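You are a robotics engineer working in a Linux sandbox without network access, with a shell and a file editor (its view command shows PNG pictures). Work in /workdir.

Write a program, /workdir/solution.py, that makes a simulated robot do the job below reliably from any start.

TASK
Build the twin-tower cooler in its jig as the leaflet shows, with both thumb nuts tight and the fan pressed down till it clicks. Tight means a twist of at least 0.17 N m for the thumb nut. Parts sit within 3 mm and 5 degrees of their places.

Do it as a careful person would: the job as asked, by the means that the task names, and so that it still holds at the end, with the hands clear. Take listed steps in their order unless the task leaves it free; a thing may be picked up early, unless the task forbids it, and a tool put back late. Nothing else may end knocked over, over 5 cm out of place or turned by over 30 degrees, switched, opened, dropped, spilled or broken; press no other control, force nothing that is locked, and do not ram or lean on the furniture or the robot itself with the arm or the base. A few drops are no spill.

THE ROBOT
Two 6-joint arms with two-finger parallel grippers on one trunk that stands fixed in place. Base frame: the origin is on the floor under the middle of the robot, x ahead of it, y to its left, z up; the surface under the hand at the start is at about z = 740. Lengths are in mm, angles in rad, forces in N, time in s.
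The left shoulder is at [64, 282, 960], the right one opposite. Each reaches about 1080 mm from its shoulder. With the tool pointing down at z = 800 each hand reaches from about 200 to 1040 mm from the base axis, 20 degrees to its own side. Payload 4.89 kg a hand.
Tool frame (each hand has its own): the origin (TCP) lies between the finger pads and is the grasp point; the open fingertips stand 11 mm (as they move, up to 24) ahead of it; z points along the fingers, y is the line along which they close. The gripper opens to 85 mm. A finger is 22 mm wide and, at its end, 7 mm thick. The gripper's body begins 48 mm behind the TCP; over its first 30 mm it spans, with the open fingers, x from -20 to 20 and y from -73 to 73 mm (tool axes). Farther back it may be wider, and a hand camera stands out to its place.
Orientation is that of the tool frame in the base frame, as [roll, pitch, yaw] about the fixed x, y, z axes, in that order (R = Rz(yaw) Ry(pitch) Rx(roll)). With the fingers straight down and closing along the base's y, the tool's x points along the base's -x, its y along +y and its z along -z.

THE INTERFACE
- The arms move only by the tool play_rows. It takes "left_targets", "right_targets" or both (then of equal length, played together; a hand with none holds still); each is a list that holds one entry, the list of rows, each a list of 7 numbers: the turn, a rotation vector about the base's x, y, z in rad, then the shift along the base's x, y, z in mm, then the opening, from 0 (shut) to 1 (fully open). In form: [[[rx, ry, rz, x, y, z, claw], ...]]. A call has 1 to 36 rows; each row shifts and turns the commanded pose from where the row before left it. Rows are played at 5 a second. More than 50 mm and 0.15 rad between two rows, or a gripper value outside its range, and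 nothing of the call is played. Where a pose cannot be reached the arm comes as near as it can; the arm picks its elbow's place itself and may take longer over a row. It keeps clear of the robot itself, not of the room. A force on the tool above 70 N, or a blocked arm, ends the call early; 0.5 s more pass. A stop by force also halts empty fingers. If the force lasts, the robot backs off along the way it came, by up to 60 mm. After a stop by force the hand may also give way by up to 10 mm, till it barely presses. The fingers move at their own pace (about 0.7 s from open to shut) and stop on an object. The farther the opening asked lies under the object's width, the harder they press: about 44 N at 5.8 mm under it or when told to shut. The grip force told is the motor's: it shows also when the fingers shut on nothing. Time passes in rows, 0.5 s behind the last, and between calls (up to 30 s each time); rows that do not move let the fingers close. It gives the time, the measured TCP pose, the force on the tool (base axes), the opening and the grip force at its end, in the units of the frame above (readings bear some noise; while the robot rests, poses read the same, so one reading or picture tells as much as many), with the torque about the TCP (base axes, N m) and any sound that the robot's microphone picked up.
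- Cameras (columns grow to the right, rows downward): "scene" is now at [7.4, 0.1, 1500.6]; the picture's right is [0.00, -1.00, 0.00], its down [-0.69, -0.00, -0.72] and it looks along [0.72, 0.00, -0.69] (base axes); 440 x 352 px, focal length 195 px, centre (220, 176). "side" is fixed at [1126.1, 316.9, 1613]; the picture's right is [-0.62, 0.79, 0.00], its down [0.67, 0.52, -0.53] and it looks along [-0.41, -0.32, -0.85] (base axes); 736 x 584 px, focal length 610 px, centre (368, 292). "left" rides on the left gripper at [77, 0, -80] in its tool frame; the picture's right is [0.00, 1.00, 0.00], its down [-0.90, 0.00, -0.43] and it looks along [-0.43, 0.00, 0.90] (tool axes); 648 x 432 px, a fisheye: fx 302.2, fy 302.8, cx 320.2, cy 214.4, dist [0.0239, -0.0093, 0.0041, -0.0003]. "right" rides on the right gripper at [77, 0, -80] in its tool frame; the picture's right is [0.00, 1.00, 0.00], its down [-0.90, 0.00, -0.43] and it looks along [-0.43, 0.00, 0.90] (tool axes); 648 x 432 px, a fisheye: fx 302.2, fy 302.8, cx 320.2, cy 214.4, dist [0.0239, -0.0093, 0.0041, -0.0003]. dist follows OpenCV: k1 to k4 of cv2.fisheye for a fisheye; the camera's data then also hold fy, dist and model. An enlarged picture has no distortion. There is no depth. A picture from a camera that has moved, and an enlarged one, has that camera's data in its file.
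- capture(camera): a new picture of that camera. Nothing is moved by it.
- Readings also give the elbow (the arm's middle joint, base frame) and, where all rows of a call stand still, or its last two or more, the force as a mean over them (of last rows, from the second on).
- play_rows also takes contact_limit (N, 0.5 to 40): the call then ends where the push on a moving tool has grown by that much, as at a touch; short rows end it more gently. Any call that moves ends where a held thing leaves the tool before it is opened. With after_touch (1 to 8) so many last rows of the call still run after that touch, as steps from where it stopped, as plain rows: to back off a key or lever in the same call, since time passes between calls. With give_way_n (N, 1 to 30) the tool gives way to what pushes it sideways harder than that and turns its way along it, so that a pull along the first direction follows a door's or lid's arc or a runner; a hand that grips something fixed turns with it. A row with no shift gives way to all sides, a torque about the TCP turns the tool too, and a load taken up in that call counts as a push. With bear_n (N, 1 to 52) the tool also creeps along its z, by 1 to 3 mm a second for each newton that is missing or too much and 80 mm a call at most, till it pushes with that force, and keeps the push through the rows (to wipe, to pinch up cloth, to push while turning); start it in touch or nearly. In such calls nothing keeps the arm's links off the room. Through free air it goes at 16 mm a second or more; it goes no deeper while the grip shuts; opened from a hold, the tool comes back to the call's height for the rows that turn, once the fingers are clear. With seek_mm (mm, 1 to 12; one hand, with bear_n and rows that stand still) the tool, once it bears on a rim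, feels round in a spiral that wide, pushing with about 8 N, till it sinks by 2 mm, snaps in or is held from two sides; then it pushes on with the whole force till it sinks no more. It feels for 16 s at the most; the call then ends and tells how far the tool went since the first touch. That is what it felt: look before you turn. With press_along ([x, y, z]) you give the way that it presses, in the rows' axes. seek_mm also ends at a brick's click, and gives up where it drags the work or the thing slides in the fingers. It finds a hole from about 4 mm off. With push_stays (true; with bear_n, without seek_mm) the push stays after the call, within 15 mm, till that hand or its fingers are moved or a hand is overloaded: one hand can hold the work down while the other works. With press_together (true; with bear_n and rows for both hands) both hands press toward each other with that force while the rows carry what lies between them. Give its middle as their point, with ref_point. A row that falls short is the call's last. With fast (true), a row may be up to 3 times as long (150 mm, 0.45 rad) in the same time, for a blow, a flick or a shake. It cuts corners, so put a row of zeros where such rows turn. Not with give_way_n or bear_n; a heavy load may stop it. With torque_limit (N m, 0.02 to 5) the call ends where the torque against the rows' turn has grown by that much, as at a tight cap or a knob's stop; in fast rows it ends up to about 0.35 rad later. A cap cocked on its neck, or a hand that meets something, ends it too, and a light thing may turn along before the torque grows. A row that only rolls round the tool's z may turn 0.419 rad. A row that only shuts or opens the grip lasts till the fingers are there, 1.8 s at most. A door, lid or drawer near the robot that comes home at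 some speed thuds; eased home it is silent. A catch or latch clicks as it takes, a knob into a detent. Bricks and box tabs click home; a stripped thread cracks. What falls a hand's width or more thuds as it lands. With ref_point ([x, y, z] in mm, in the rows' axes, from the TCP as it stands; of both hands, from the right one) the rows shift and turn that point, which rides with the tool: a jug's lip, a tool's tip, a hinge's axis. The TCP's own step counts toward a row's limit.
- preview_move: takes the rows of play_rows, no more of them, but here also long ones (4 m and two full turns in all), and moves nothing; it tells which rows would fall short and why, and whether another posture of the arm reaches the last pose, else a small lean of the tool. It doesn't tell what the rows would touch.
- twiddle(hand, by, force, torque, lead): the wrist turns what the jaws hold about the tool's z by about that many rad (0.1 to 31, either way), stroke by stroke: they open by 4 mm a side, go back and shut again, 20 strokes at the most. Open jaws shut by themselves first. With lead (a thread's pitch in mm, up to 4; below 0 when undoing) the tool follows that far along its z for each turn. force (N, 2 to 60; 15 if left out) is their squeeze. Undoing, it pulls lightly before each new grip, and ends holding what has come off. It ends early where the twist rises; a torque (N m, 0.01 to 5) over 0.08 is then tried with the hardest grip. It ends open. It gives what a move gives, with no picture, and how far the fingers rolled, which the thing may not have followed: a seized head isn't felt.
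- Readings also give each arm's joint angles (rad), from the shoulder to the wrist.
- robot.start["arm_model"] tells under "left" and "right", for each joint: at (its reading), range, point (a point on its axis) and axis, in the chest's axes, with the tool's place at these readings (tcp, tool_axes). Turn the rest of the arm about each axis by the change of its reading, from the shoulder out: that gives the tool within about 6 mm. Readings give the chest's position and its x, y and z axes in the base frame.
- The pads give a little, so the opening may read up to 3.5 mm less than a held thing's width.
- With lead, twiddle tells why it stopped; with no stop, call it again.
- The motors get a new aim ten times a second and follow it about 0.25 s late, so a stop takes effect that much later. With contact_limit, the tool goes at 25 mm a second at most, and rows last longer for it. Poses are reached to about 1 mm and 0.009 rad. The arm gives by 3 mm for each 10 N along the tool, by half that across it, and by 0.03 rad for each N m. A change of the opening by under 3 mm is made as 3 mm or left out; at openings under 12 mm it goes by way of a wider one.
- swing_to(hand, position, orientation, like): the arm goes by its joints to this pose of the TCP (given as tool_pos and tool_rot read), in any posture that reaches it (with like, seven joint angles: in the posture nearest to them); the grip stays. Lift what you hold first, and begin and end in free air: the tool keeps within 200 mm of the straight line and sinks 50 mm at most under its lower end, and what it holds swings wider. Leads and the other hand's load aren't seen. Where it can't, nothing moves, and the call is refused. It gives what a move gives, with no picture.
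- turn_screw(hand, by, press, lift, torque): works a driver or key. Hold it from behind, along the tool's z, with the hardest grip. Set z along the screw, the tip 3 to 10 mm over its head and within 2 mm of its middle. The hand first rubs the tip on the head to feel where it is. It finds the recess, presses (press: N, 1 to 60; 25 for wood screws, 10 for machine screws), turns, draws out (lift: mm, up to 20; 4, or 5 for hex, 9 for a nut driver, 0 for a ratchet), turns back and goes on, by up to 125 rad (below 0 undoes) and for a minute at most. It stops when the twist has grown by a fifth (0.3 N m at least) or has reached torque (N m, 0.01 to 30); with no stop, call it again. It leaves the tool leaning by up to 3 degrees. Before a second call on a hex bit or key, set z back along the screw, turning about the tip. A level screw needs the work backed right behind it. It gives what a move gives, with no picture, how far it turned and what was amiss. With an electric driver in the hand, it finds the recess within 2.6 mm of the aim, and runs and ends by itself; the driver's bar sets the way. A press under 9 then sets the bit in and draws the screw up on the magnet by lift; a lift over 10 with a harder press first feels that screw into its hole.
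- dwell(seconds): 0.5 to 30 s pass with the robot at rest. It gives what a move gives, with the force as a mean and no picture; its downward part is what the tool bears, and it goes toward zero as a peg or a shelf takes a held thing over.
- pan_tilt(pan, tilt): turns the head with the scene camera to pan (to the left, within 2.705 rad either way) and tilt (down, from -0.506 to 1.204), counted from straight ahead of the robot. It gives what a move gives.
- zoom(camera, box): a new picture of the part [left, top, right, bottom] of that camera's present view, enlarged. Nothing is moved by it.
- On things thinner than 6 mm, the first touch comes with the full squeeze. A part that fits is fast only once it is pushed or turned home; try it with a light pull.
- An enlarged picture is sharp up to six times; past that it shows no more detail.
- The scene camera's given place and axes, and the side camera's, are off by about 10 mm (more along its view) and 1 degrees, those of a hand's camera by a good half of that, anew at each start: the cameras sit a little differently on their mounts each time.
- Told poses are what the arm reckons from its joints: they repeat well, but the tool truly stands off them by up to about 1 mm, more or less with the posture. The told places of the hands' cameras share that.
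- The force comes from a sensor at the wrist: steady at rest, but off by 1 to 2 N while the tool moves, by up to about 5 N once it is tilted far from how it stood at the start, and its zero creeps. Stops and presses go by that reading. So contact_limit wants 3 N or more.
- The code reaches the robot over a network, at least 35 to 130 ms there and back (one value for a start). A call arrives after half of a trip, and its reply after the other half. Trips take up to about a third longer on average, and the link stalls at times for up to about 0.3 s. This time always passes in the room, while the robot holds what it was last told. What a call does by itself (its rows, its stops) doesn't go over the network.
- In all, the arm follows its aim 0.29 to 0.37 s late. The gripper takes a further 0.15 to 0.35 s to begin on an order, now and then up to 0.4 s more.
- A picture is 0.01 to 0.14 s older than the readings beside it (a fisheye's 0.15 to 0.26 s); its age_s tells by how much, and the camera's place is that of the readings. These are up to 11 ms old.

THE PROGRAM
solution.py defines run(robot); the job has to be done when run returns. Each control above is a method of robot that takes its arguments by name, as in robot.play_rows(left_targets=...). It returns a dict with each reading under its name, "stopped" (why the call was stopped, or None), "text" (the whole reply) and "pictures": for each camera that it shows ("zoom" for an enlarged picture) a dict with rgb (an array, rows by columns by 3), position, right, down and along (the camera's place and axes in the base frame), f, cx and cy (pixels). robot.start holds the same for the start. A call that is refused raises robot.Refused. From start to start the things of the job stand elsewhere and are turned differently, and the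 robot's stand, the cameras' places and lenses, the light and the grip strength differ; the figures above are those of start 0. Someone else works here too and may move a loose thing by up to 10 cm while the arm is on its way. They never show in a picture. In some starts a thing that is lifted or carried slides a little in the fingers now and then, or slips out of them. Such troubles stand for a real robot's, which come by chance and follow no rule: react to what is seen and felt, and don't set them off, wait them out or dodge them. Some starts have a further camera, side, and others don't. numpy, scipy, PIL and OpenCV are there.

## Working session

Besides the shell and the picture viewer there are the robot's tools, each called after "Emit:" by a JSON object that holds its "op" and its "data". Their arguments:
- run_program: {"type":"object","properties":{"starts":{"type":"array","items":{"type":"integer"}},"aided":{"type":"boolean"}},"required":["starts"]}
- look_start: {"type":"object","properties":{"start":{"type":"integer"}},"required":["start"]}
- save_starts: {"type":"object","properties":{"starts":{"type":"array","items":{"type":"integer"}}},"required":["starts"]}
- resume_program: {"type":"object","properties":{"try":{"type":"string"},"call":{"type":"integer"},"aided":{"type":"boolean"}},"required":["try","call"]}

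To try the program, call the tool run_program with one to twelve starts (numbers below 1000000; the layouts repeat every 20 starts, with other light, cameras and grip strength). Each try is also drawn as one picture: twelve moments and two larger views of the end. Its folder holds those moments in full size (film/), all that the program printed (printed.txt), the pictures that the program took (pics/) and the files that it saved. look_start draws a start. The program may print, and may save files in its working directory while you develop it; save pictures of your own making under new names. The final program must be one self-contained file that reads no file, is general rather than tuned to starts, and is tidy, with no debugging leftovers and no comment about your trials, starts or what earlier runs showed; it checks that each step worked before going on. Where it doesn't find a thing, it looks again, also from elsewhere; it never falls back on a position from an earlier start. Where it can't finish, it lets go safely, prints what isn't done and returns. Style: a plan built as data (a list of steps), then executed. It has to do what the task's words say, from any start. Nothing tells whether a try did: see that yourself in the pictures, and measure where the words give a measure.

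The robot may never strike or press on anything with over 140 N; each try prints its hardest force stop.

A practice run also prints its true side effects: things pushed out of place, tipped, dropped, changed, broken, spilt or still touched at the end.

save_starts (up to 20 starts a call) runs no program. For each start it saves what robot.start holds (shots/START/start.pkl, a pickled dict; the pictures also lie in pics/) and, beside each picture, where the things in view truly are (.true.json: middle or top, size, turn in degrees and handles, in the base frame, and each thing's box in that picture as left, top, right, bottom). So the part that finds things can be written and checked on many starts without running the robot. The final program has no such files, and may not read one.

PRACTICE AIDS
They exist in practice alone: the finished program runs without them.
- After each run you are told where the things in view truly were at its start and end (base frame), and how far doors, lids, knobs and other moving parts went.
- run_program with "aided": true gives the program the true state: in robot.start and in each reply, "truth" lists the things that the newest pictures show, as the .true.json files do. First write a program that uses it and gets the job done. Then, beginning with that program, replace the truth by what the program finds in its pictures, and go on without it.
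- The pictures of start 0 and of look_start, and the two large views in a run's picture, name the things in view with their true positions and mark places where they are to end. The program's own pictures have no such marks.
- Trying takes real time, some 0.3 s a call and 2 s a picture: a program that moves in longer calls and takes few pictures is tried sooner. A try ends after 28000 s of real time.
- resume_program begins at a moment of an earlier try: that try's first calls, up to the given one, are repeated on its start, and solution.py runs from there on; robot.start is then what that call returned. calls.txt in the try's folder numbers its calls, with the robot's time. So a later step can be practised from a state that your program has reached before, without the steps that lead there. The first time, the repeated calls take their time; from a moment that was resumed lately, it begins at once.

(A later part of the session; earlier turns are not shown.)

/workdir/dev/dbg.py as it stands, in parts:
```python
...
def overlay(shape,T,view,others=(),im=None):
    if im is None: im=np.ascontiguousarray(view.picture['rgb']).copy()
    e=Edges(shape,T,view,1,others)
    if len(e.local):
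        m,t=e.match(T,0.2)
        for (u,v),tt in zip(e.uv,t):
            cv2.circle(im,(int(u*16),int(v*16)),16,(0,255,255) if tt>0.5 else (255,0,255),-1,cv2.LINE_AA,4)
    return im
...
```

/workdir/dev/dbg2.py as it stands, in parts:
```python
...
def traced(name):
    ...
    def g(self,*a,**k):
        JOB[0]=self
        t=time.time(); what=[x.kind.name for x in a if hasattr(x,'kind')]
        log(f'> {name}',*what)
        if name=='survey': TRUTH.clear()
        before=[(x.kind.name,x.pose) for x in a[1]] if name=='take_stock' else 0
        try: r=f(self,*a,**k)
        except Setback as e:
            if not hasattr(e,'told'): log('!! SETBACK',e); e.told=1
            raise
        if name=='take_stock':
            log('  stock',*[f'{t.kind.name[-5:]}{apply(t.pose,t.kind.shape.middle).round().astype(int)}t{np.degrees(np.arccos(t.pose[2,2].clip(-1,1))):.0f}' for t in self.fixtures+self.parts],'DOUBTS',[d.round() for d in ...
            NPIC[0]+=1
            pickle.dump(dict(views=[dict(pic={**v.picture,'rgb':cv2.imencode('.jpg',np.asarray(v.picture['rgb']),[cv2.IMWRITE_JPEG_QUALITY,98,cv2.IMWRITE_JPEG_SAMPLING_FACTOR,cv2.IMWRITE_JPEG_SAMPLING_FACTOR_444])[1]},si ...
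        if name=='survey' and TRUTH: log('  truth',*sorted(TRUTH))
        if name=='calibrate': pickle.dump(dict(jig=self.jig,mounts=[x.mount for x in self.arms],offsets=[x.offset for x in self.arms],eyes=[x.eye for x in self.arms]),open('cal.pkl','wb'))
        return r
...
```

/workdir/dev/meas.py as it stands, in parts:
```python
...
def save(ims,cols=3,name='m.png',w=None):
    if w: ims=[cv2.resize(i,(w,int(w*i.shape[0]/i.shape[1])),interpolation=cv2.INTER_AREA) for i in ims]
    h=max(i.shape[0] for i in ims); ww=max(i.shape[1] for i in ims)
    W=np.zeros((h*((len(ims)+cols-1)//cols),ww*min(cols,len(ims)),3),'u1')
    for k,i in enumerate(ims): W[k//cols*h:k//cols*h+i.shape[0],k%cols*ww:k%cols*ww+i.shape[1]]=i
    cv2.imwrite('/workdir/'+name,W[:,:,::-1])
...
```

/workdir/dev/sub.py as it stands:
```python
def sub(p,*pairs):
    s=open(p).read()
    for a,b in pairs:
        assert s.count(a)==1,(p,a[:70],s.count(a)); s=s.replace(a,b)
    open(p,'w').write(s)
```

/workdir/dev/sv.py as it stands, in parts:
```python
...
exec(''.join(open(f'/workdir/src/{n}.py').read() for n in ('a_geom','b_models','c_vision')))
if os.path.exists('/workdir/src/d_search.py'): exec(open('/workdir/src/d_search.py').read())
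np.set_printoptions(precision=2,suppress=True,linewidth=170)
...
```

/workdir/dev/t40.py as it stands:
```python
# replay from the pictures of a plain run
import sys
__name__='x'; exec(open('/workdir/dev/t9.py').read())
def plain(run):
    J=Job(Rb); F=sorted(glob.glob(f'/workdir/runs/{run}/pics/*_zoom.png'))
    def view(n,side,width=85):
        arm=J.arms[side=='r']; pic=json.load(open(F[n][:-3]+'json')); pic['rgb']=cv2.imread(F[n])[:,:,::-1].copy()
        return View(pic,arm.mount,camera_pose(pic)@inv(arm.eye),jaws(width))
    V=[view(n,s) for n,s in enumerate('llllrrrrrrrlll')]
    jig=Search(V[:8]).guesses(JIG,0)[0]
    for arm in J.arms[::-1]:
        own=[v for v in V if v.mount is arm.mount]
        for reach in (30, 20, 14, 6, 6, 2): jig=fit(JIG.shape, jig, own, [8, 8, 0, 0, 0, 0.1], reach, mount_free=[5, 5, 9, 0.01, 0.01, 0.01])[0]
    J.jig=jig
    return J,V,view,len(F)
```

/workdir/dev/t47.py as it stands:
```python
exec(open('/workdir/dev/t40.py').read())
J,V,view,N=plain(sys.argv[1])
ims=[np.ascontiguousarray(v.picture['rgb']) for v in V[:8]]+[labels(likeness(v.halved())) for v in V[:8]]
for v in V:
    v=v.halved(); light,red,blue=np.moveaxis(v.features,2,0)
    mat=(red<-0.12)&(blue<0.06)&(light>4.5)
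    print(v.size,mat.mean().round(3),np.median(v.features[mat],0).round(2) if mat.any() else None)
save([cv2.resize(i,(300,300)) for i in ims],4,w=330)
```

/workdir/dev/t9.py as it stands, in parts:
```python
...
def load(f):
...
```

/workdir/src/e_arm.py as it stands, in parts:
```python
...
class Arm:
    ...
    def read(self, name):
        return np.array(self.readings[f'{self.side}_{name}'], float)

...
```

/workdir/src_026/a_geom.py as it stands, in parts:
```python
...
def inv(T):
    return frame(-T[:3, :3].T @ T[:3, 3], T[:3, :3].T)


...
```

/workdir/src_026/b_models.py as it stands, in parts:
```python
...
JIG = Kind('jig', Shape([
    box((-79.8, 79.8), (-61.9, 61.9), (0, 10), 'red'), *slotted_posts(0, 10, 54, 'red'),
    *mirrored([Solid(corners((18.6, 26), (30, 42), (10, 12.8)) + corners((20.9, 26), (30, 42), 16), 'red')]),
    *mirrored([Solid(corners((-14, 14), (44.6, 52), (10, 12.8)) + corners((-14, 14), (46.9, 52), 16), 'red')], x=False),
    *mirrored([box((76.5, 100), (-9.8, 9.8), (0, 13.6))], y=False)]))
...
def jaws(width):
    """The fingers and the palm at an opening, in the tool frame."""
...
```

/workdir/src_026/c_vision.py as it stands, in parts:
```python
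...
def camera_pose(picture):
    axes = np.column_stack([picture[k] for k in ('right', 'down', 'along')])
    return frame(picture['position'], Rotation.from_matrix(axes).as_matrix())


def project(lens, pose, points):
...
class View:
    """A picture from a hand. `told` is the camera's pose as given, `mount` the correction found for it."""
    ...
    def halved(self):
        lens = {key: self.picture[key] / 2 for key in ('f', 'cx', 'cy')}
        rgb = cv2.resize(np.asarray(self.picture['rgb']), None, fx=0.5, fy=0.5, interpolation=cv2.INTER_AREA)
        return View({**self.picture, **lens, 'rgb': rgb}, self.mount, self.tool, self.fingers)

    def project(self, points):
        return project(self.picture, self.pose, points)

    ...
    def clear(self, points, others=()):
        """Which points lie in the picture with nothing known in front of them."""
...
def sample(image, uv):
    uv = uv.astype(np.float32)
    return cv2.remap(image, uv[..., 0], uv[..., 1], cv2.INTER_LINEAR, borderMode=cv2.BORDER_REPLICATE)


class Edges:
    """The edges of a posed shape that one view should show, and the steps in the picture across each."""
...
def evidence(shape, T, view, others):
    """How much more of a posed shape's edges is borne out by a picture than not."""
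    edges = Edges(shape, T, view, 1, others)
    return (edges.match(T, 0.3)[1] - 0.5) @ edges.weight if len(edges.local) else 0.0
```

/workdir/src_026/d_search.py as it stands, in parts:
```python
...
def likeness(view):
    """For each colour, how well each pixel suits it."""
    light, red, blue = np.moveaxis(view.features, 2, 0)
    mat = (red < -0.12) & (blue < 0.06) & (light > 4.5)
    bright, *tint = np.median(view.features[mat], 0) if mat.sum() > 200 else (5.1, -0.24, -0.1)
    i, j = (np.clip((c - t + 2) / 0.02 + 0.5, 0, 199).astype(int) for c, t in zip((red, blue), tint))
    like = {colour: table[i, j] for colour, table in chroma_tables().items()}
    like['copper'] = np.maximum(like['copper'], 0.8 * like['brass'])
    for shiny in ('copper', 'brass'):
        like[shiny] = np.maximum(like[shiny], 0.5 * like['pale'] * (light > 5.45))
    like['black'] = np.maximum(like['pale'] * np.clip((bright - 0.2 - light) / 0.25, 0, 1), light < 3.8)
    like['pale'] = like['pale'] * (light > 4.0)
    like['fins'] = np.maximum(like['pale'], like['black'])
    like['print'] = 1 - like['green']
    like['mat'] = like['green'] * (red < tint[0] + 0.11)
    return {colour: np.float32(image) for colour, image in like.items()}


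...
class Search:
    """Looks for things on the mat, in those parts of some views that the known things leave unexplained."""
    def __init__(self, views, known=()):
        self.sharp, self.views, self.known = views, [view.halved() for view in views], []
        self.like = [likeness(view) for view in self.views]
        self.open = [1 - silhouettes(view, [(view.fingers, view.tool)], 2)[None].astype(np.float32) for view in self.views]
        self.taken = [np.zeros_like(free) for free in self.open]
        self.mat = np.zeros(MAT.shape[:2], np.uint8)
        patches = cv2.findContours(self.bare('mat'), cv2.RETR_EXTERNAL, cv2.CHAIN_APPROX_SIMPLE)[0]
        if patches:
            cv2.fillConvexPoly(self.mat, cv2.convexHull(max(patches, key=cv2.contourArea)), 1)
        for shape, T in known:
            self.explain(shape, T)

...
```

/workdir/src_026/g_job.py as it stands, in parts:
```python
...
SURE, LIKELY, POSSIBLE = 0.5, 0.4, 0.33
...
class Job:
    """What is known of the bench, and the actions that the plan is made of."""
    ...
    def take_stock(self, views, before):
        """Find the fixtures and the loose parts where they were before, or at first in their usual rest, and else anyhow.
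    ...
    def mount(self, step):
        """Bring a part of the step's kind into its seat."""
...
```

View /workdir/m.png

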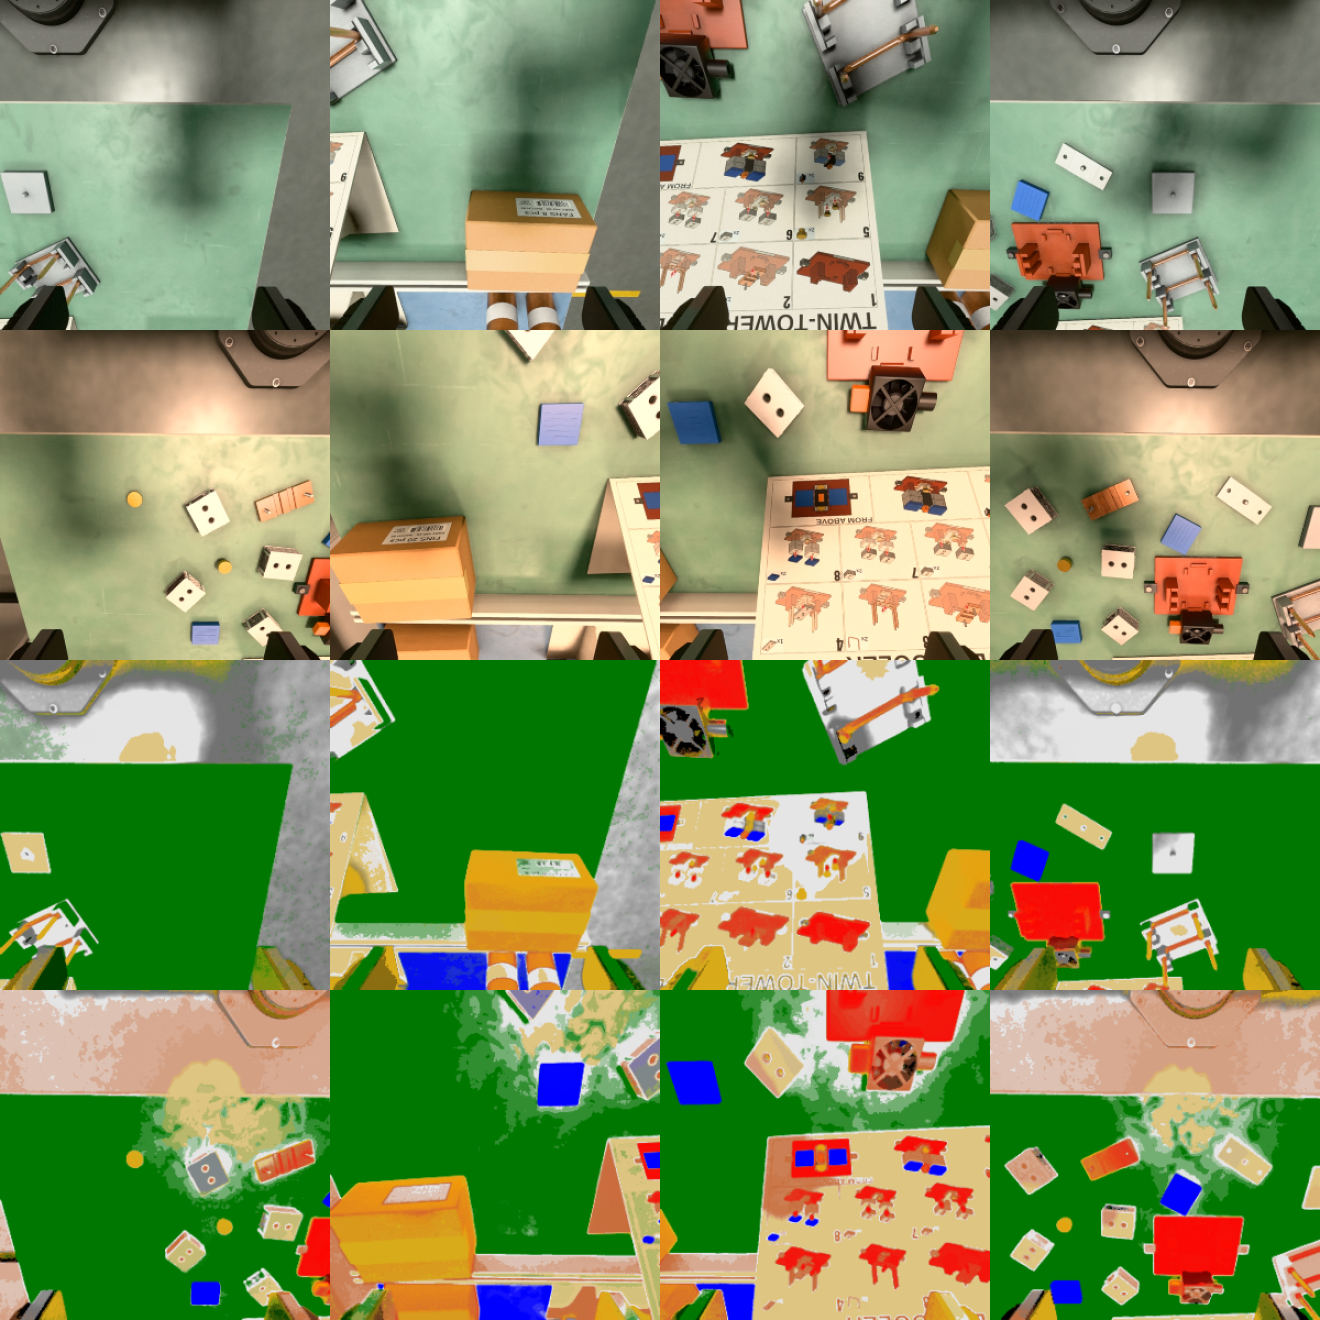

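```bash
cd /workdir && cat > dev/t48.py <<'E'
# mat tint per camera: geometric median against per-view estimators
__name__='x'; import sys; exec(open('/workdir/dev/t9.py').read())
J=Job(Rb); R={}
for d in sorted(glob.glob('runs/02[0-6]_*')+glob.glob('runs/019*')+glob.glob('runs/018*')):
    F=sorted(glob.glob(d+'/pics/*_zoom.png'))[:14]
    if len(F)<14: continue
    V=[]
    for n,s in enumerate('llllrrrrrrrlll'):
        arm=J.arms[s=='r']; pic=json.load(open(F[n][:-3]+'json')); pic['rgb']=cv2.imread(F[n])[:,:,::-1].copy()
        v=View(pic,arm.mount,camera_pose(pic)@inv(arm.eye),jaws(85)).halved(); v.side=s; V.append(v)
    out=[]
    for s in 'lr':
        px=[]
        for v in V[:8]:
            if v.side!=s: continue
            g=np.dstack([*np.meshgrid(np.arange(480,900,6),np.arange(-450,450,6)),np.full((150,70),740)]).reshape(-1,3)
            g=g[v.clear(g)]; px.append(sample(v.features,v.project(g)[None])[0])
        px=np.vstack(px); t=np.median(px,0); near=np.linalg.norm(px[:,1:]-t[1:],axis=1)<0.15; t=np.median(px[near],0)
        R[d[5:],s]=(t,px[near],[v.features[::2,::2].astype(np.float16) for v in V if v.side==s])
pickle.dump(R,open('/tmp/tints.pkl','wb'))
E
python dev/t48.py; cat > dev/t49.py <<'E'
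import pickle,numpy as np
np.set_printoptions(precision=2,suppress=True,linewidth=170)
R=pickle.load(open('/tmp/tints.pkl','rb')); print(len(R))
rows=sorted(R.items(),key=lambda kv:kv[1][0][1])
def old(f):
    l,r,b=np.moveaxis(f,2,0); m=(r<-0.12)&(b<0.06)&(l>4.5); return np.median(f[m],0) if m.sum()>50 else np.array((5.1,-0.24,-0.1))
for k,(t,px,F) in rows[:6]+rows[40:-30:15]+rows[-22:]:
    o=np.array([old(f.astype('f4')) for f in F])
    print(k,t,'red5/95',np.percentile(px[:,1],[5,95]),'old-off',np.median(o-t,0),'max',np.abs(o-t).max(0))
E
python dev/t49.py
```

```text
184
('019_start203', 'r') [ 5.   -0.35 -0.05] red5/95 [-0.43 -0.27] old-off [-0.05  0.01 -0.  ] max [0.19 0.09 0.02]
('024_start414', 'r') [ 5.06 -0.34 -0.05] red5/95 [-0.43 -0.27] old-off [-0.04  0.01  0.  ] max [0.13 0.03 0.01]
('019_start203', 'l') [ 5.03 -0.34 -0.07] red5/95 [-0.42 -0.25] old-off [-0.04 -0.01 -0.  ] max [0.12 0.02 0.01]
('018_start138', 'l') [ 4.89 -0.34 -0.06] red5/95 [-0.41 -0.27] old-off [0. 0. 0.] max [0.09 0.03 0.01]
('021_start308', 'l') [ 4.99 -0.33 -0.08] red5/95 [-0.4  -0.27] old-off [-0.01 -0.01 -0.  ] max [0.11 0.01 0.01]
('026_start429', 'l') [ 5.18 -0.33 -0.04] red5/95 [-0.39 -0.26] old-off [-0.08 -0.01 -0.  ] max [0.12 0.02 0.  ]
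('021_start302', 'l') [ 5.05 -0.29 -0.13] red5/95 [-0.35 -0.21] old-off [-0.05  0.   -0.  ] max [0.15 0.01 0.  ]
('020_start239', 'l') [ 4.9  -0.28 -0.15] red5/95 [-0.35 -0.22] old-off [0.01 0.01 0.  ] max [0.05 0.02 0.01]
('019_start204', 'l') [ 4.93 -0.27 -0.08] red5/95 [-0.35 -0.18] old-off [ 0.   -0.01 -0.  ] max [0.07 0.02 0.01]
('020_start214', 'r') [ 5.1  -0.26 -0.1 ] red5/95 [-0.33 -0.19] old-off [-0.08 -0.    0.  ] max [0.17 0.02 0.01]
('026_start437', 'l') [ 4.93 -0.26 -0.14] red5/95 [-0.32 -0.18] old-off [ 0.  0. -0.] max [0.07 0.02 0.  ]
('022_start316', 'l') [ 5.01 -0.25 -0.11] red5/95 [-0.31 -0.17] old-off [-0.03 -0.01 -0.  ] max [0.09 0.02 0.01]
('023_start400', 'l') [ 5.12 -0.24 -0.14] red5/95 [-0.3  -0.17] old-off [-0.05 -0.01 -0.  ] max [0.17 0.02 0.01]
('023_start408', 'l') [ 5.09 -0.23 -0.12] red5/95 [-0.29 -0.15] old-off [-0.01 -0.    0.  ] max [0.08 0.02 0.01]
('022_start315', 'r') [ 5.1  -0.22 -0.12] red5/95 [-0.3  -0.14] old-off [-0.01  0.   -0.  ] max [0.11 0.02 0.01]
('022_start320', 'l') [ 4.99 -0.22 -0.11] red5/95 [-0.28 -0.13] old-off [-0.05 -0.02 -0.  ] max [0.12 0.02 0.01]
('022_start314', 'r') [ 5.01 -0.22 -0.13] red5/95 [-0.29 -0.15] old-off [-0.04  0.    0.  ] max [0.14 0.02 0.01]
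('026_start436', 'r') [ 5.08 -0.22 -0.14] red5/95 [-0.28 -0.11] old-off [-0.02 -0.02 -0.  ] max [0.1  0.03 0.01]
('019_start207', 'r') [ 5.07 -0.21 -0.13] red5/95 [-0.29 -0.15] old-off [ 0.01 -0.    0.  ] max [0.1  0.02 0.  ]
('019_start200', 'l') [ 5.12 -0.21 -0.13] red5/95 [-0.27 -0.1 ] old-off [-0.04 -0.02 -0.  ] max [0.09 0.02 0.01]
('025_start422', 'r') [ 5.01 -0.21 -0.11] red5/95 [-0.29 -0.12] old-off [ 0.01  0.01 -0.  ] max [0.07 0.03 0.01]
('019_start213', 'l') [ 5.18 -0.21 -0.12] red5/95 [-0.27 -0.13] old-off [-0.05  0.   -0.  ] max [0.14 0.02 0.01]
('019_start219', 'r') [ 5.14 -0.21 -0.12] red5/95 [-0.28 -0.15] old-off [-0.01  0.   -0.  ] max [0.16 0.02 0.01]
('018_start133', 'l') [ 5.03 -0.21 -0.12] red5/95 [-0.27 -0.13] old-off [-0.06  0.    0.  ] max [0.13 0.02 0.01]
('024_start418', 'r') [ 5.14 -0.21 -0.11] red5/95 [-0.28 -0.14] old-off [-0.03 -0.   -0.  ] max [0.05 0.02 0.01]
('022_start316', 'r') [ 5.07 -0.2  -0.1 ] red5/95 [-0.28 -0.11] old-off [-0.04 -0.02 -0.  ] max [0.15 0.03 0.01]
('019_start205', 'l') [ 4.97 -0.2  -0.16] red5/95 [-0.26 -0.1 ] old-off [ 0.01 -0.01 -0.  ] max [0.11 0.01 0.01]
('023_start408', 'r') [ 5.11 -0.2  -0.13] red5/95 [-0.27 -0.12] old-off [-0.03 -0.   -0.  ] max [0.12 0.03 0.01]
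('018_start134', 'r') [ 5.12 -0.2  -0.14] red5/95 [-0.27 -0.14] old-off [-0.05 -0.01 -0.  ] max [0.11 0.02 0.01]
('020_start217', 'l') [ 4.93 -0.2  -0.16] red5/95 [-0.26 -0.11] old-off [-0.11 -0.01 -0.  ] max [0.12 0.01 0.01]
('023_start403', 'l') [ 5.16 -0.2  -0.11] red5/95 [-0.24 -0.1 ] old-off [-0.04 -0.01 -0.  ] max [0.12 0.01 0.01]
('023_start403', 'r') [ 5.39 -0.18 -0.12] red5/95 [-0.24 -0.09] old-off [-0.02 -0.01 -0.  ] max [0.15 0.02 0.01]
('019_start207', 'l') [ 4.98 -0.18 -0.15] red5/95 [-0.22 -0.09] old-off [-0.04 -0.01 -0.  ] max [0.13 0.01 0.01]
('018_start133', 'r') [ 5.03 -0.17 -0.14] red5/95 [-0.23 -0.08] old-off [-0.02 -0.01 -0.01] max [0.11 0.03 0.01]
('019_start201', 'l') [ 5.01 -0.15 -0.15] red5/95 [-0.21 -0.08] old-off [-0.01 -0.01 -0.  ] max [0.15 0.02 0.01]
('026_start433', 'r') [ 5.29 -0.   -0.22] red5/95 [-0.08  0.08] old-off [-0.65 -0.13 -0.05] max [0.75 0.14 0.07]
```

```bash
cd /workdir && cat >> dev/t49.py <<'E'
print()
def new(f,g=0.22,top=0.12):
    l,r,b=np.moveaxis(f,2,0); m=(r+1.5*b<-g)&(r<top)&(l>4.5); return np.median(f[m],0) if m.sum()>50 else np.array((5.1,-0.24,-0.1))
G=np.array([t[1]+1.5*t[2] for t,_,_ in R.values()]); print('greenness',np.percentile(G,[0,5,50,95,100]))
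for name,est in (('old',old),*((f'new{g}/{top}',lambda f,g=g,top=top:new(f,g,top)) for g in (0.18,0.22,0.26) for top in (0.08,0.14))):
  for cast in ((0,0,0),(0,0.22,-0.1),(0,-0.22,0.1),(0,0.06,0.04),(0,-0.06,-0.04)):
    E=np.array([np.abs(est(f.astype('f4')+cast)-t-cast) for k,(t,px,F) in list(R.items())[::3]+[(0,R['026_start433','r'])]*(cast[1]<0.1) for f in F])
    print(name,cast,'p50',np.median(E,0),'p99',np.percentile(E,99,0),'max',E.max(0))
E
python dev/t49.py | sed -n '/^$/,$p'
```

```text
greenness [-0.51 -0.47 -0.42 -0.36 -0.32]
old (0, 0, 0) p50 [0.04 0.01 0.  ] p99 [0.63 0.13 0.05] max [0.75 0.14 0.07]
old (0, 0.22, -0.1) p50 [0.33 0.1  0.03] p99 [0.66 0.27 0.14] max [0.83 0.28 0.16]
old (0, -0.22, 0.1) p50 [0.04 0.01 0.  ] p99 [0.19 0.29 0.06] max [0.27 0.31 0.06]
old (0, 0.06, 0.04) p50 [0.05 0.01 0.  ] p99 [0.19 0.3  0.08] max [0.22 0.3  0.08]
old (0, -0.06, -0.04) p50 [0.04 0.01 0.  ] p99 [0.37 0.15 0.05] max [0.67 0.21 0.06]
new0.18/0.08 (0, 0, 0) p50 [0.04 0.01 0.  ] p99 [0.16 0.03 0.01] max [0.18 0.04 0.01]
new0.18/0.08 (0, 0.22, -0.1) p50 [0.04 0.01 0.  ] p99 [0.17 0.04 0.01] max [0.18 0.04 0.01]
new0.18/0.08 (0, -0.22, 0.1) p50 [0.05 0.01 0.  ] p99 [0.17 0.04 0.01] max [0.29 0.22 0.05]
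new0.18/0.08 (0, 0.06, 0.04) p50 [0.05 0.01 0.  ] p99 [0.18 0.04 0.01] max [0.2  0.05 0.02]
new0.18/0.08 (0, -0.06, -0.04) p50 [0.05 0.02 0.01] p99 [0.22 0.25 0.05] max [0.24 0.3  0.06]
new0.18/0.14 (0, 0, 0) p50 [0.04 0.01 0.  ] p99 [0.16 0.03 0.01] max [0.18 0.04 0.01]
new0.18/0.14 (0, 0.22, -0.1) p50 [0.04 0.01 0.  ] p99 [0.17 0.03 0.01] max [0.18 0.04 0.01]
new0.18/0.14 (0, -0.22, 0.1) p50 [0.05 0.01 0.  ] p99 [0.17 0.04 0.01] max [0.29 0.22 0.05]
new0.18/0.14 (0, 0.06, 0.04) p50 [0.05 0.01 0.  ] p99 [0.18 0.04 0.01] max [0.2  0.05 0.02]
new0.18/0.14 (0, -0.06, -0.04) p50 [0.05 0.02 0.01] p99 [0.22 0.25 0.05] max [0.24 0.3  0.06]
new0.22/0.08 (0, 0, 0) p50 [0.04 0.01 0.  ] p99 [0.16 0.03 0.01] max [0.18 0.04 0.01]
new0.22/0.08 (0, 0.22, -0.1) p50 [0.04 0.01 0.  ] p99 [0.17 0.04 0.01] max [0.19 0.04 0.02]
new0.22/0.08 (0, -0.22, 0.1) p50 [0.04 0.01 0.  ] p99 [0.17 0.03 0.01] max [0.18 0.04 0.02]
new0.22/0.08 (0, 0.06, 0.04) p50 [0.05 0.01 0.  ] p99 [0.21 0.05 0.02] max [0.28 0.06 0.02]
new0.22/0.08 (0, -0.06, -0.04) p50 [0.05 0.01 0.  ] p99 [0.17 0.2  0.04] max [0.26 0.24 0.05]
new0.22/0.14 (0, 0, 0) p50 [0.04 0.01 0.  ] p99 [0.16 0.03 0.01] max [0.18 0.04 0.01]
new0.22/0.14 (0, 0.22, -0.1) p50 [0.04 0.01 0.  ] p99 [0.17 0.04 0.01] max [0.19 0.04 0.02]
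new0.22/0.14 (0, -0.22, 0.1) p50 [0.04 0.01 0.  ] p99 [0.17 0.03 0.01] max [0.18 0.04 0.02]
new0.22/0.14 (0, 0.06, 0.04) p50 [0.05 0.01 0.  ] p99 [0.21 0.05 0.02] max [0.28 0.06 0.02]
new0.22/0.14 (0, -0.06, -0.04) p50 [0.05 0.01 0.  ] p99 [0.17 0.2  0.04] max [0.26 0.24 0.05]
new0.26/0.08 (0, 0, 0) p50 [0.04 0.01 0.  ] p99 [0.17 0.04 0.01] max [0.18 0.04 0.02]
new0.26/0.08 (0, 0.22, -0.1) p50 [0.05 0.01 0.  ] p99 [0.2  0.05 0.02] max [0.25 0.05 0.02]
new0.26/0.08 (0, -0.22, 0.1) p50 [0.04 0.01 0.  ] p99 [0.16 0.03 0.01] max [0.18 0.04 0.02]
new0.26/0.08 (0, 0.06, 0.04) p50 [0.07 0.02 0.01] p99 [0.29 0.06 0.02] max [0.36 0.07 0.03]
new0.26/0.08 (0, -0.06, -0.04) p50 [0.04 0.01 0.  ] p99 [0.17 0.03 0.01] max [0.21 0.19 0.04]
new0.26/0.14 (0, 0, 0) p50 [0.04 0.01 0.  ] p99 [0.17 0.04 0.01] max [0.18 0.04 0.02]
new0.26/0.14 (0, 0.22, -0.1) p50 [0.05 0.01 0.  ] p99 [0.2  0.05 0.02] max [0.25 0.05 0.02]
new0.26/0.14 (0, -0.22, 0.1) p50 [0.04 0.01 0.  ] p99 [0.17 0.03 0.01] max [0.18 0.04 0.02]
new0.26/0.14 (0, 0.06, 0.04) p50 [0.07 0.02 0.01] p99 [0.29 0.06 0.02] max [0.36 0.07 0.03]
new0.26/0.14 (0, -0.06, -0.04) p50 [0.04 0.01 0.  ] p99 [0.17 0.03 0.01] max [0.21 0.19 0.04]
```

```bash
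cd /workdir && python - <<'E'
exec(open('dev/sub.py').read())
sub('src/d_search.py',
('''    """For each colour, how well each pixel suits it."""
    light, red, blue = np.moveaxis(view.features, 2, 0)
    mat = (red < -0.12) & (blue < 0.06) & (light > 4.5)
''','''    """For each colour, how well each pixel suits it; the mat, greenish under any cast, gives the white balance."""
    light, red, blue = np.moveaxis(view.features, 2, 0)
    mat = (red + 1.5 * blue < -0.25) & (red < 0.1) & (light > np.median(light) - 0.5)
'''),
('''        if patches:
            cv2.fillConvexPoly(self.mat, cv2.convexHull(max(patches, key=cv2.contourArea)), 1)
''','''        large = [patch for patch in patches if cv2.contourArea(patch) > max(map(cv2.contourArea, patches)) / 8]
        if large:
            cv2.fillConvexPoly(self.mat, cv2.convexHull(np.vstack(large)), 1)
'''))
E
cat > dev/t50.py <<'E'
# first stock from plain-run pictures, with simulated camera changes: t50.py MODE RUN...
exec(open('/workdir/dev/t40.py').read())
mode=sys.argv[1]; _imread=cv2.imread; rng=np.random.default_rng(0)
def alter(im):
    im=im.astype('f4')
    for m in mode.split('+'):
        if m=='warm': im=im*(0.87,1,1.22)
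        if m=='cool': im=im*(1.15,1,0.8)
        if m=='dim': im=im*0.6
        if m=='dark': im=im*0.45
        if m=='bright': im=im*1.35
        if m=='blur': im=cv2.GaussianBlur(im,(0,0),2.0)
        if m=='noise': im=im+cv2.GaussianBlur(rng.normal(size=im.shape).astype('f4'),(0,0),0.7)*18
    return im.clip(0,255).astype('u1')
cv2.imread=lambda f:alter(_imread(f))
_best=Search.best; OUT=[]
def best(self,kind,cands,count,least):
    for s,T in _best(self,kind,cands,count,least):
        OUT.append((kind,s,T,least)); yield s,T
Search.best=best
for run in sys.argv[2:]:
    OUT.clear(); t=time.time()
    try: J,V,view,N=plain(run)
    except Exception as e: print(run,mode,'FAIL',repr(e)); continue
    ev=min(evidence(JIG.shape,J.jig,v,()) for v in V[8:]); r=J.take_stock(V,[])
    print(run,mode,f'ev{ev:.0f}',len(J.fixtures),len(J.parts),*[f'{"*"*(l in (LIKELY,POSSIBLE) and bool(k.pinches))}{k.name[-5:]}:{s:.2f}' for k,s,T,l in OUT if s<0.56],'UNSURE'*(not r[1]),f'{time.time()-t:.0f}s',flush=True)
E
python dev/t50.py none 026_start433 026_start432 & python dev/t47.py 026_start433 > /dev/null; wait
```

```text
026_start433 none ev12 3 13 aflet:0.44  pack:0.56  pack:0.52  pack:0.51  pack:0.45 block:0.47 * pack:0.45 UNSURE 91s
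026_start432 none ev-24 3 13 aflet:0.55  28s
```

View /workdir/m.png

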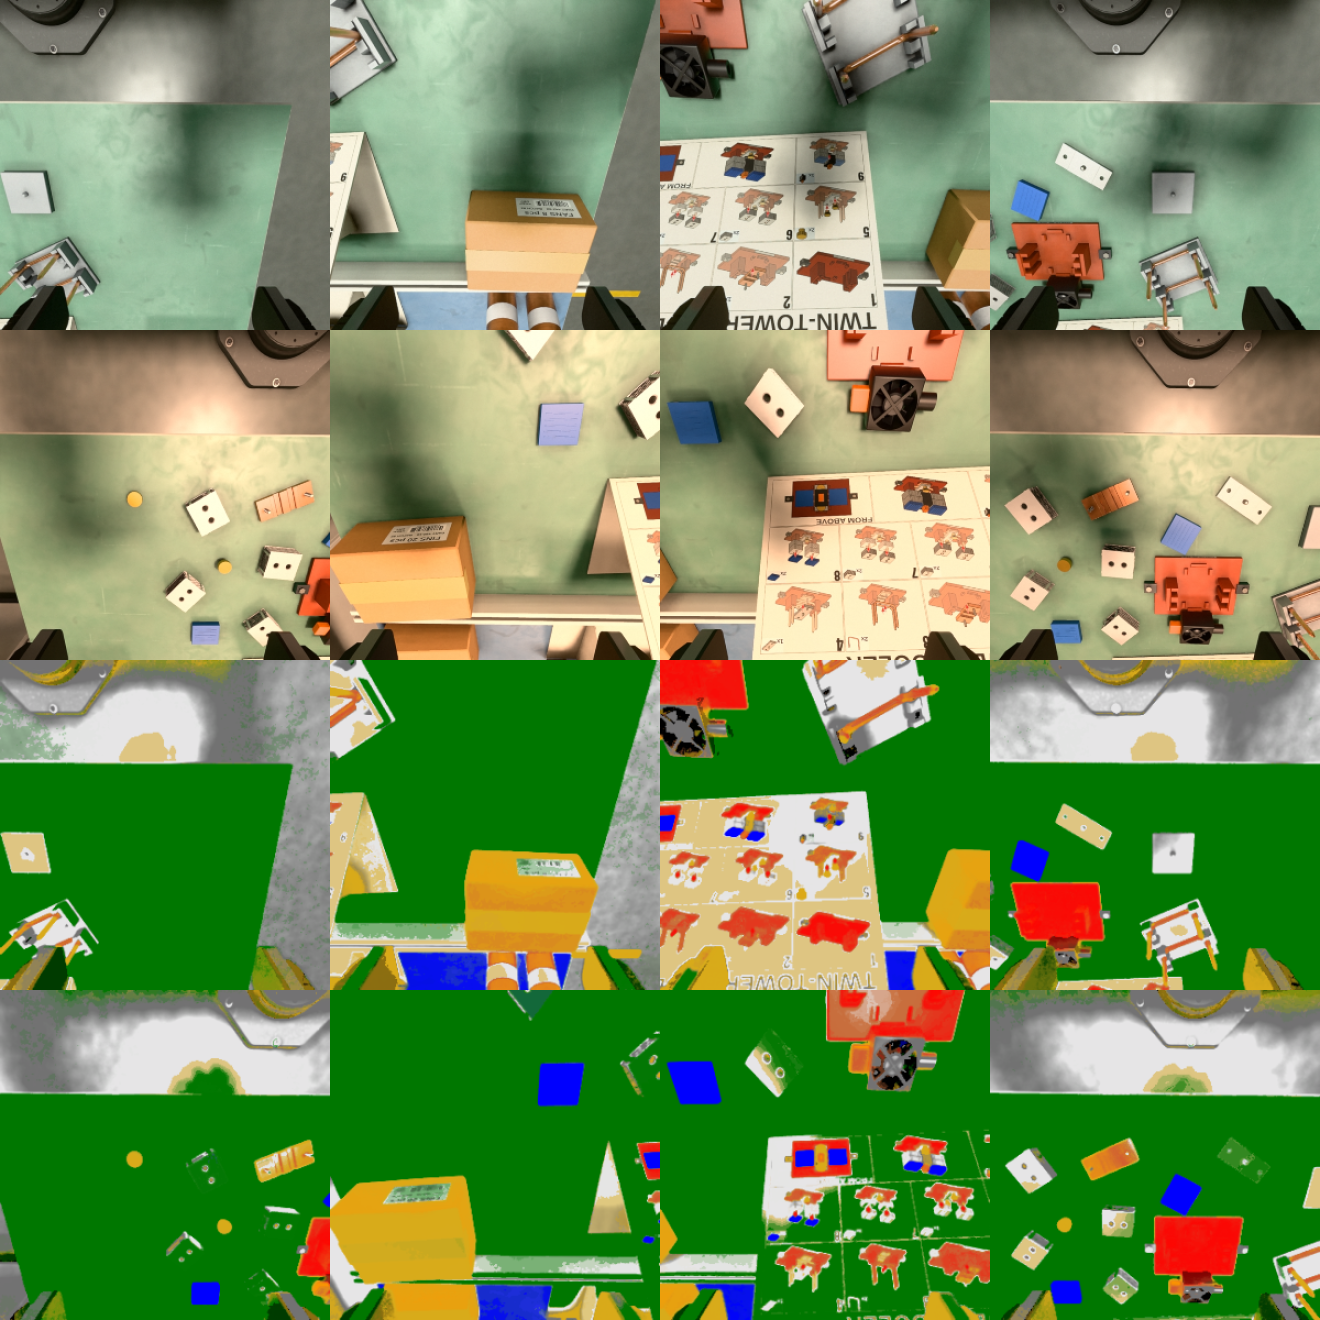

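```bash
cd /workdir && cat > dev/t51.py <<'E'
exec(open('/workdir/dev/t40.py').read())
J,V,view,N=plain('026_start433')
for n,pts in ((4,[(200,178),(280,228),(185,255),(230,130),(220,150),(100,250),(220,85)]),(7,[(240,165),(128,225),(40,170),(190,130),(100,140)]),(6,[(120,75),(200,270),(100,130)]),(5,[(200,8),(260,60),(320,230)])):
    im=V[n].picture['rgb']; s=im.shape[0]/330
    for x,y in pts:
        X_,Y_=int(x*s),int(y*s); print(n,(x,y),im[Y_-2:Y_+3,X_-2:X_+3].mean((0,1)).round(),V[n].features[Y_,X_])
print(np.bincount(V[4].picture['rgb'][...,0].ravel())[200:])
print(np.bincount(V[3].picture['rgb'][...,1].ravel())[200:])
E
python dev/t51.py
```

```text
4 (200, 178) [255. 255. 223.] [ 5.6 -0.  -0.1]
4 (280, 228) [255. 249. 211.] [ 5.58  0.03 -0.12]
4 (185, 255) [254. 248. 209.] [ 5.58  0.03 -0.12]
4 (230, 130) [248. 229. 175.] [ 5.5   0.09 -0.19]
4 (220, 150) [251. 231. 178.] [ 5.51  0.09 -0.19]
4 (100, 250) [179. 186. 134.] [ 5.27 -0.04 -0.22]
4 (220, 85) [255. 237. 196.] [ 5.54  0.08 -0.14]
7 (240, 165) [255. 244. 210.] [ 5.57  0.05 -0.11]
7 (128, 225) [255. 212. 175.] [ 5.47  0.2  -0.13]
7 (40, 170) [218. 174. 144.] [ 5.3   0.24 -0.13]
7 (190, 130) [240. 223. 171.] [ 5.47  0.08 -0.19]
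7 (100, 140) [ 91. 101.  67.] [ 4.74 -0.1  -0.24]
6 (120, 75) [255. 241. 202.] [ 5.56  0.06 -0.13]
6 (200, 270) [255. 241. 197.] [ 5.55  0.06 -0.15]
6 (100, 130) [57. 72. 42.] [ 4.44 -0.21 -0.3 ]
5 (200, 8) [255. 254. 228.] [ 5.61  0.   -0.08]
5 (260, 60) [244. 232. 176.] [ 5.5   0.06 -0.2 ]
5 (320, 230) [255. 248. 201.] [ 5.57  0.03 -0.15]
[ 2991  3195  3362  3512  3301  3318  3151  2867  2747  2421  2262  2181  2012  1937  1844  1786  1710  1597  1436  1335  1197  1222  1218  1244  1282  1130  1054  1036
   956   918   928  1003  1016  1006  1003  1002   970  1014  1026  1166  1147  1109  1091  1041  1049  1092  1175  1254  1186  1196  1156  1233  1261  2409  7403 24872]
[1512 1353 1220 1202 1133 1041  888  788  751  692  600  521  500  483  444  414  367  305  292  232  200  230  234  250  298  391  452  553  606  536  628  795  798
  743  711  529  424  397  515  637  619  598  368  200   99   49   21    8    1    0    1]
```

```bash
cd /workdir && python - <<'E'
exec(open('dev/sub.py').read())
sub('src/d_search.py',
('''    i, j = (np.clip((c - t + 2)''','''    burnt_out = view.picture['rgb'][..., 0] > 252
    red = np.where(burnt_out, np.maximum(red, tint[0] + 0.24), red)
    i, j = (np.clip((c - t + 2)'''))
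E
(python dev/t47.py 026_start433 > /dev/null;  python dev/t50.py none 026_start433 026_start430 026_start431; python dev/t50.py warm 026_start430 026_start431 023_start403) & (python dev/t50.py cool 026_start430 026_start429;  python dev/t50.py dark 026_start430 026_start437; python dev/t50.py bright 026_start430 023_start403); wait
```

```text
026_start430 cool ev176 3 13 aflet:0.52  27s
026_start433 none ev12 3 13 aflet:0.53  32s
026_start429 cool ev132 3 13  34s
026_start430 none ev175 3 13 aflet:0.52  30s
026_start430 dark ev149 3 13 aflet:0.51  26s
026_start431 none ev173 3 13 aflet:0.55  31s
026_start437 dark ev89 3 13  pack:0.56  27s
026_start430 warm ev174 3 13 aflet:0.53  28s
026_start430 bright ev183 3 13 aflet:0.52  30s
026_start431 warm ev168 3 13 aflet:0.55  31s
023_start403 warm ev30 3 13  32s
023_start403 bright ev32 3 13 cover:0.52  pack:0.50  pack:0.44 b nut:0.51 * pack:0.51 * pack:0.45 UNSURE 74s
```

View /workdir/m.png

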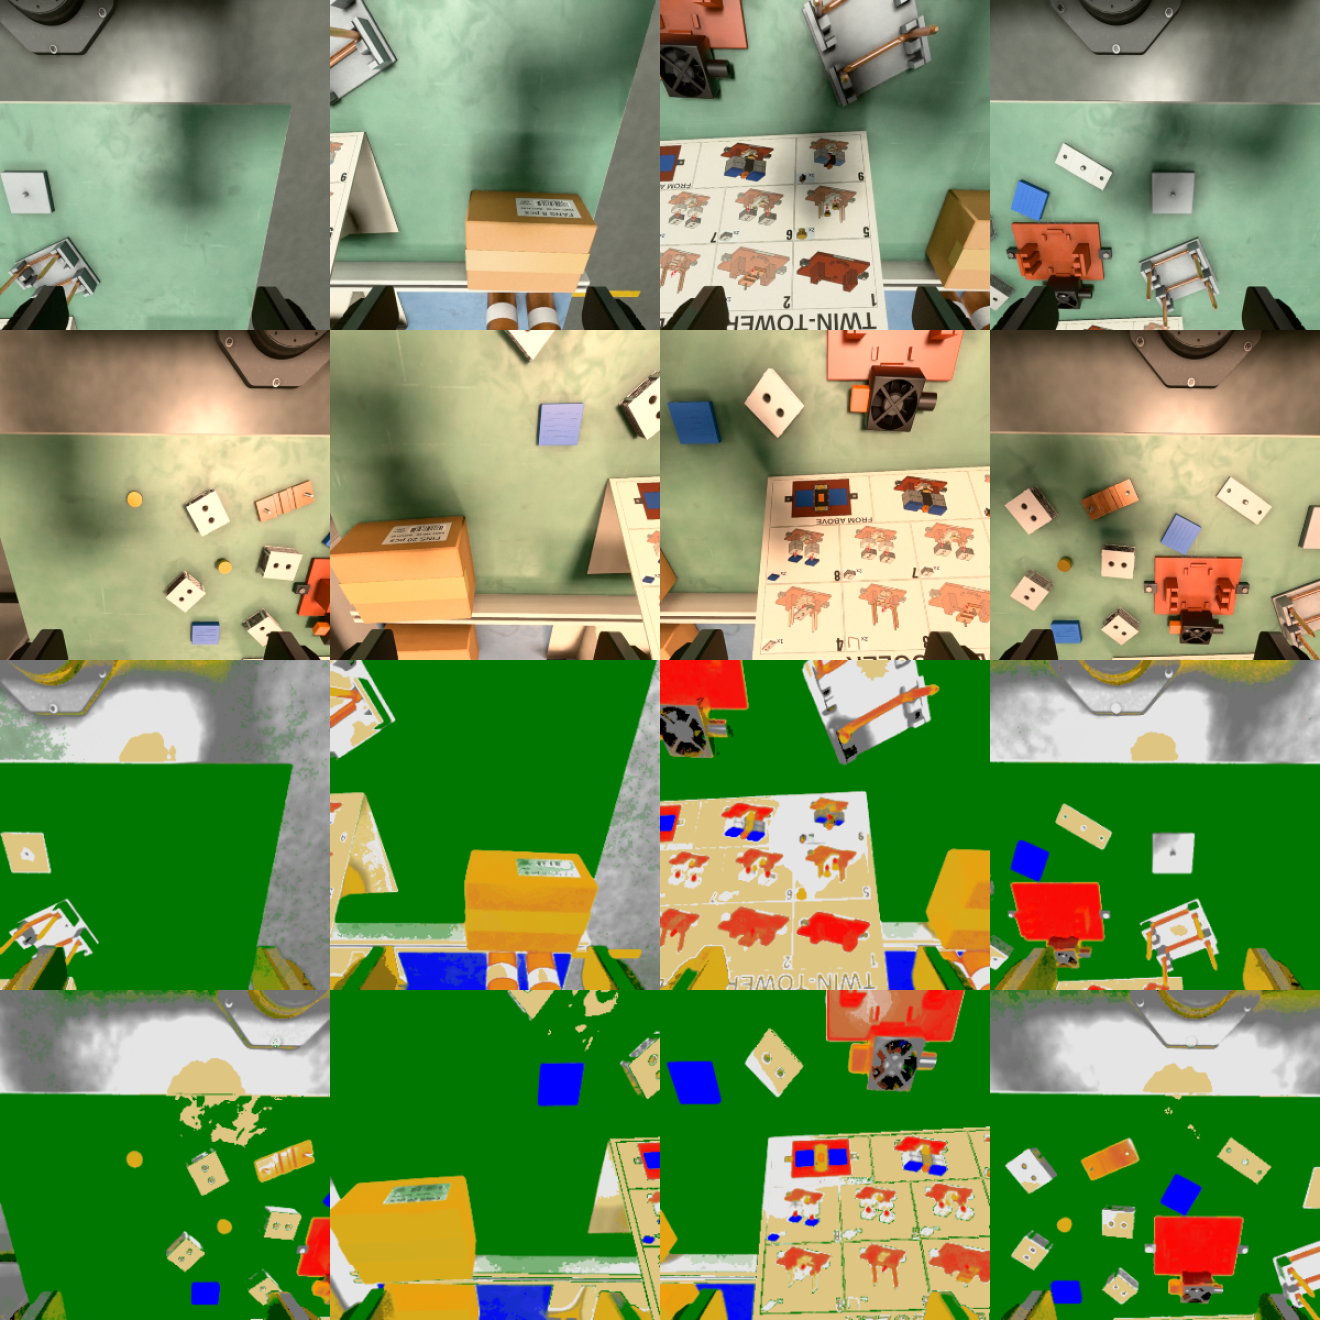

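```bash
cd /workdir && head -c 600 runs/026_start433/pics/$(ls runs/026_start433/pics | grep zoom.json | sed -n 10p); echo; ls runs/026_start433/pics | head -8; sed -n 1,6p runs/026_start433/calls.txt | cut -c1-200; grep zoom runs/026_start432/calls.txt | head -16 | cut -c1-150
```

```text
{"position": [637.2, -52.8, 997.9], "right": [-0.0033, 1.0, -0.0003], "down": [0.9024, 0.0031, 0.4309], "along": [0.4309, 0.0011, -0.9024], "f": 487.2, "cx": 325.7, "cy": 474.0, "age_s": 0.198}
000_left.json
000_left.png
000_right.json
000_right.png
000_scene.json
000_scene.png
000_side.json
000_side.png
1 1.6 s play_rows
2 2.7 s play_rows
3 5.7 s play_rows
4 8.8 s play_rows
5 8.9 s zoom
6 12.2 s play_rows
5 8.9 s zoom
7 12.3 s zoom
9 15.4 s zoom
11 18.8 s zoom
14 25.3 s zoom
16 28.6 s zoom
18 31.8 s zoom
20 35.2 s zoom
22 39.6 s zoom
24 43.2 s zoom
26 46.7 s zoom
29 57.4 s zoom
31 61.0 s zoom
33 64.5 s zoom
38 101.3 s zoom
45 113.0 s zoom
```

```bash
cd /workdir && cat > dev/t52.py <<'E'
# evidence of the jig in each close calibration view
exec(open('/workdir/dev/t40.py').read())
for run in sys.argv[1:]:
    J,V,view,N=plain(run)
    print(run,J.jig[:3,3],[f'{evidence(JIG.shape,J.jig,v,()):.0f}/{Edges(JIG.shape,J.jig,v,1).weight.sum():.0f}' for v in V[8:]],[a.mount[:3,3] for a in J.arms],flush=True)
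if len(sys.argv)<4: save([overlay(JIG.shape,J.jig,v) for v in V[8:]],3,w=500)
E
python dev/t52.py 026_start432 026_start433
```

```text
026_start432 [630.74   0.74 740.  ] ['-12/893', '-24/904', '11/870', '267/885', '272/881', '264/856'] [array([ 4.03,  5.6 , 14.78]), array([ -4.01,   1.44, -10.68])]
026_start433 [680.   -51.19 740.  ] ['12/874', '24/908', '28/879', '239/878', '240/903', '244/870'] [array([0.95, 2.83, 0.92]), array([-0.81, -0.77,  7.91])]
```

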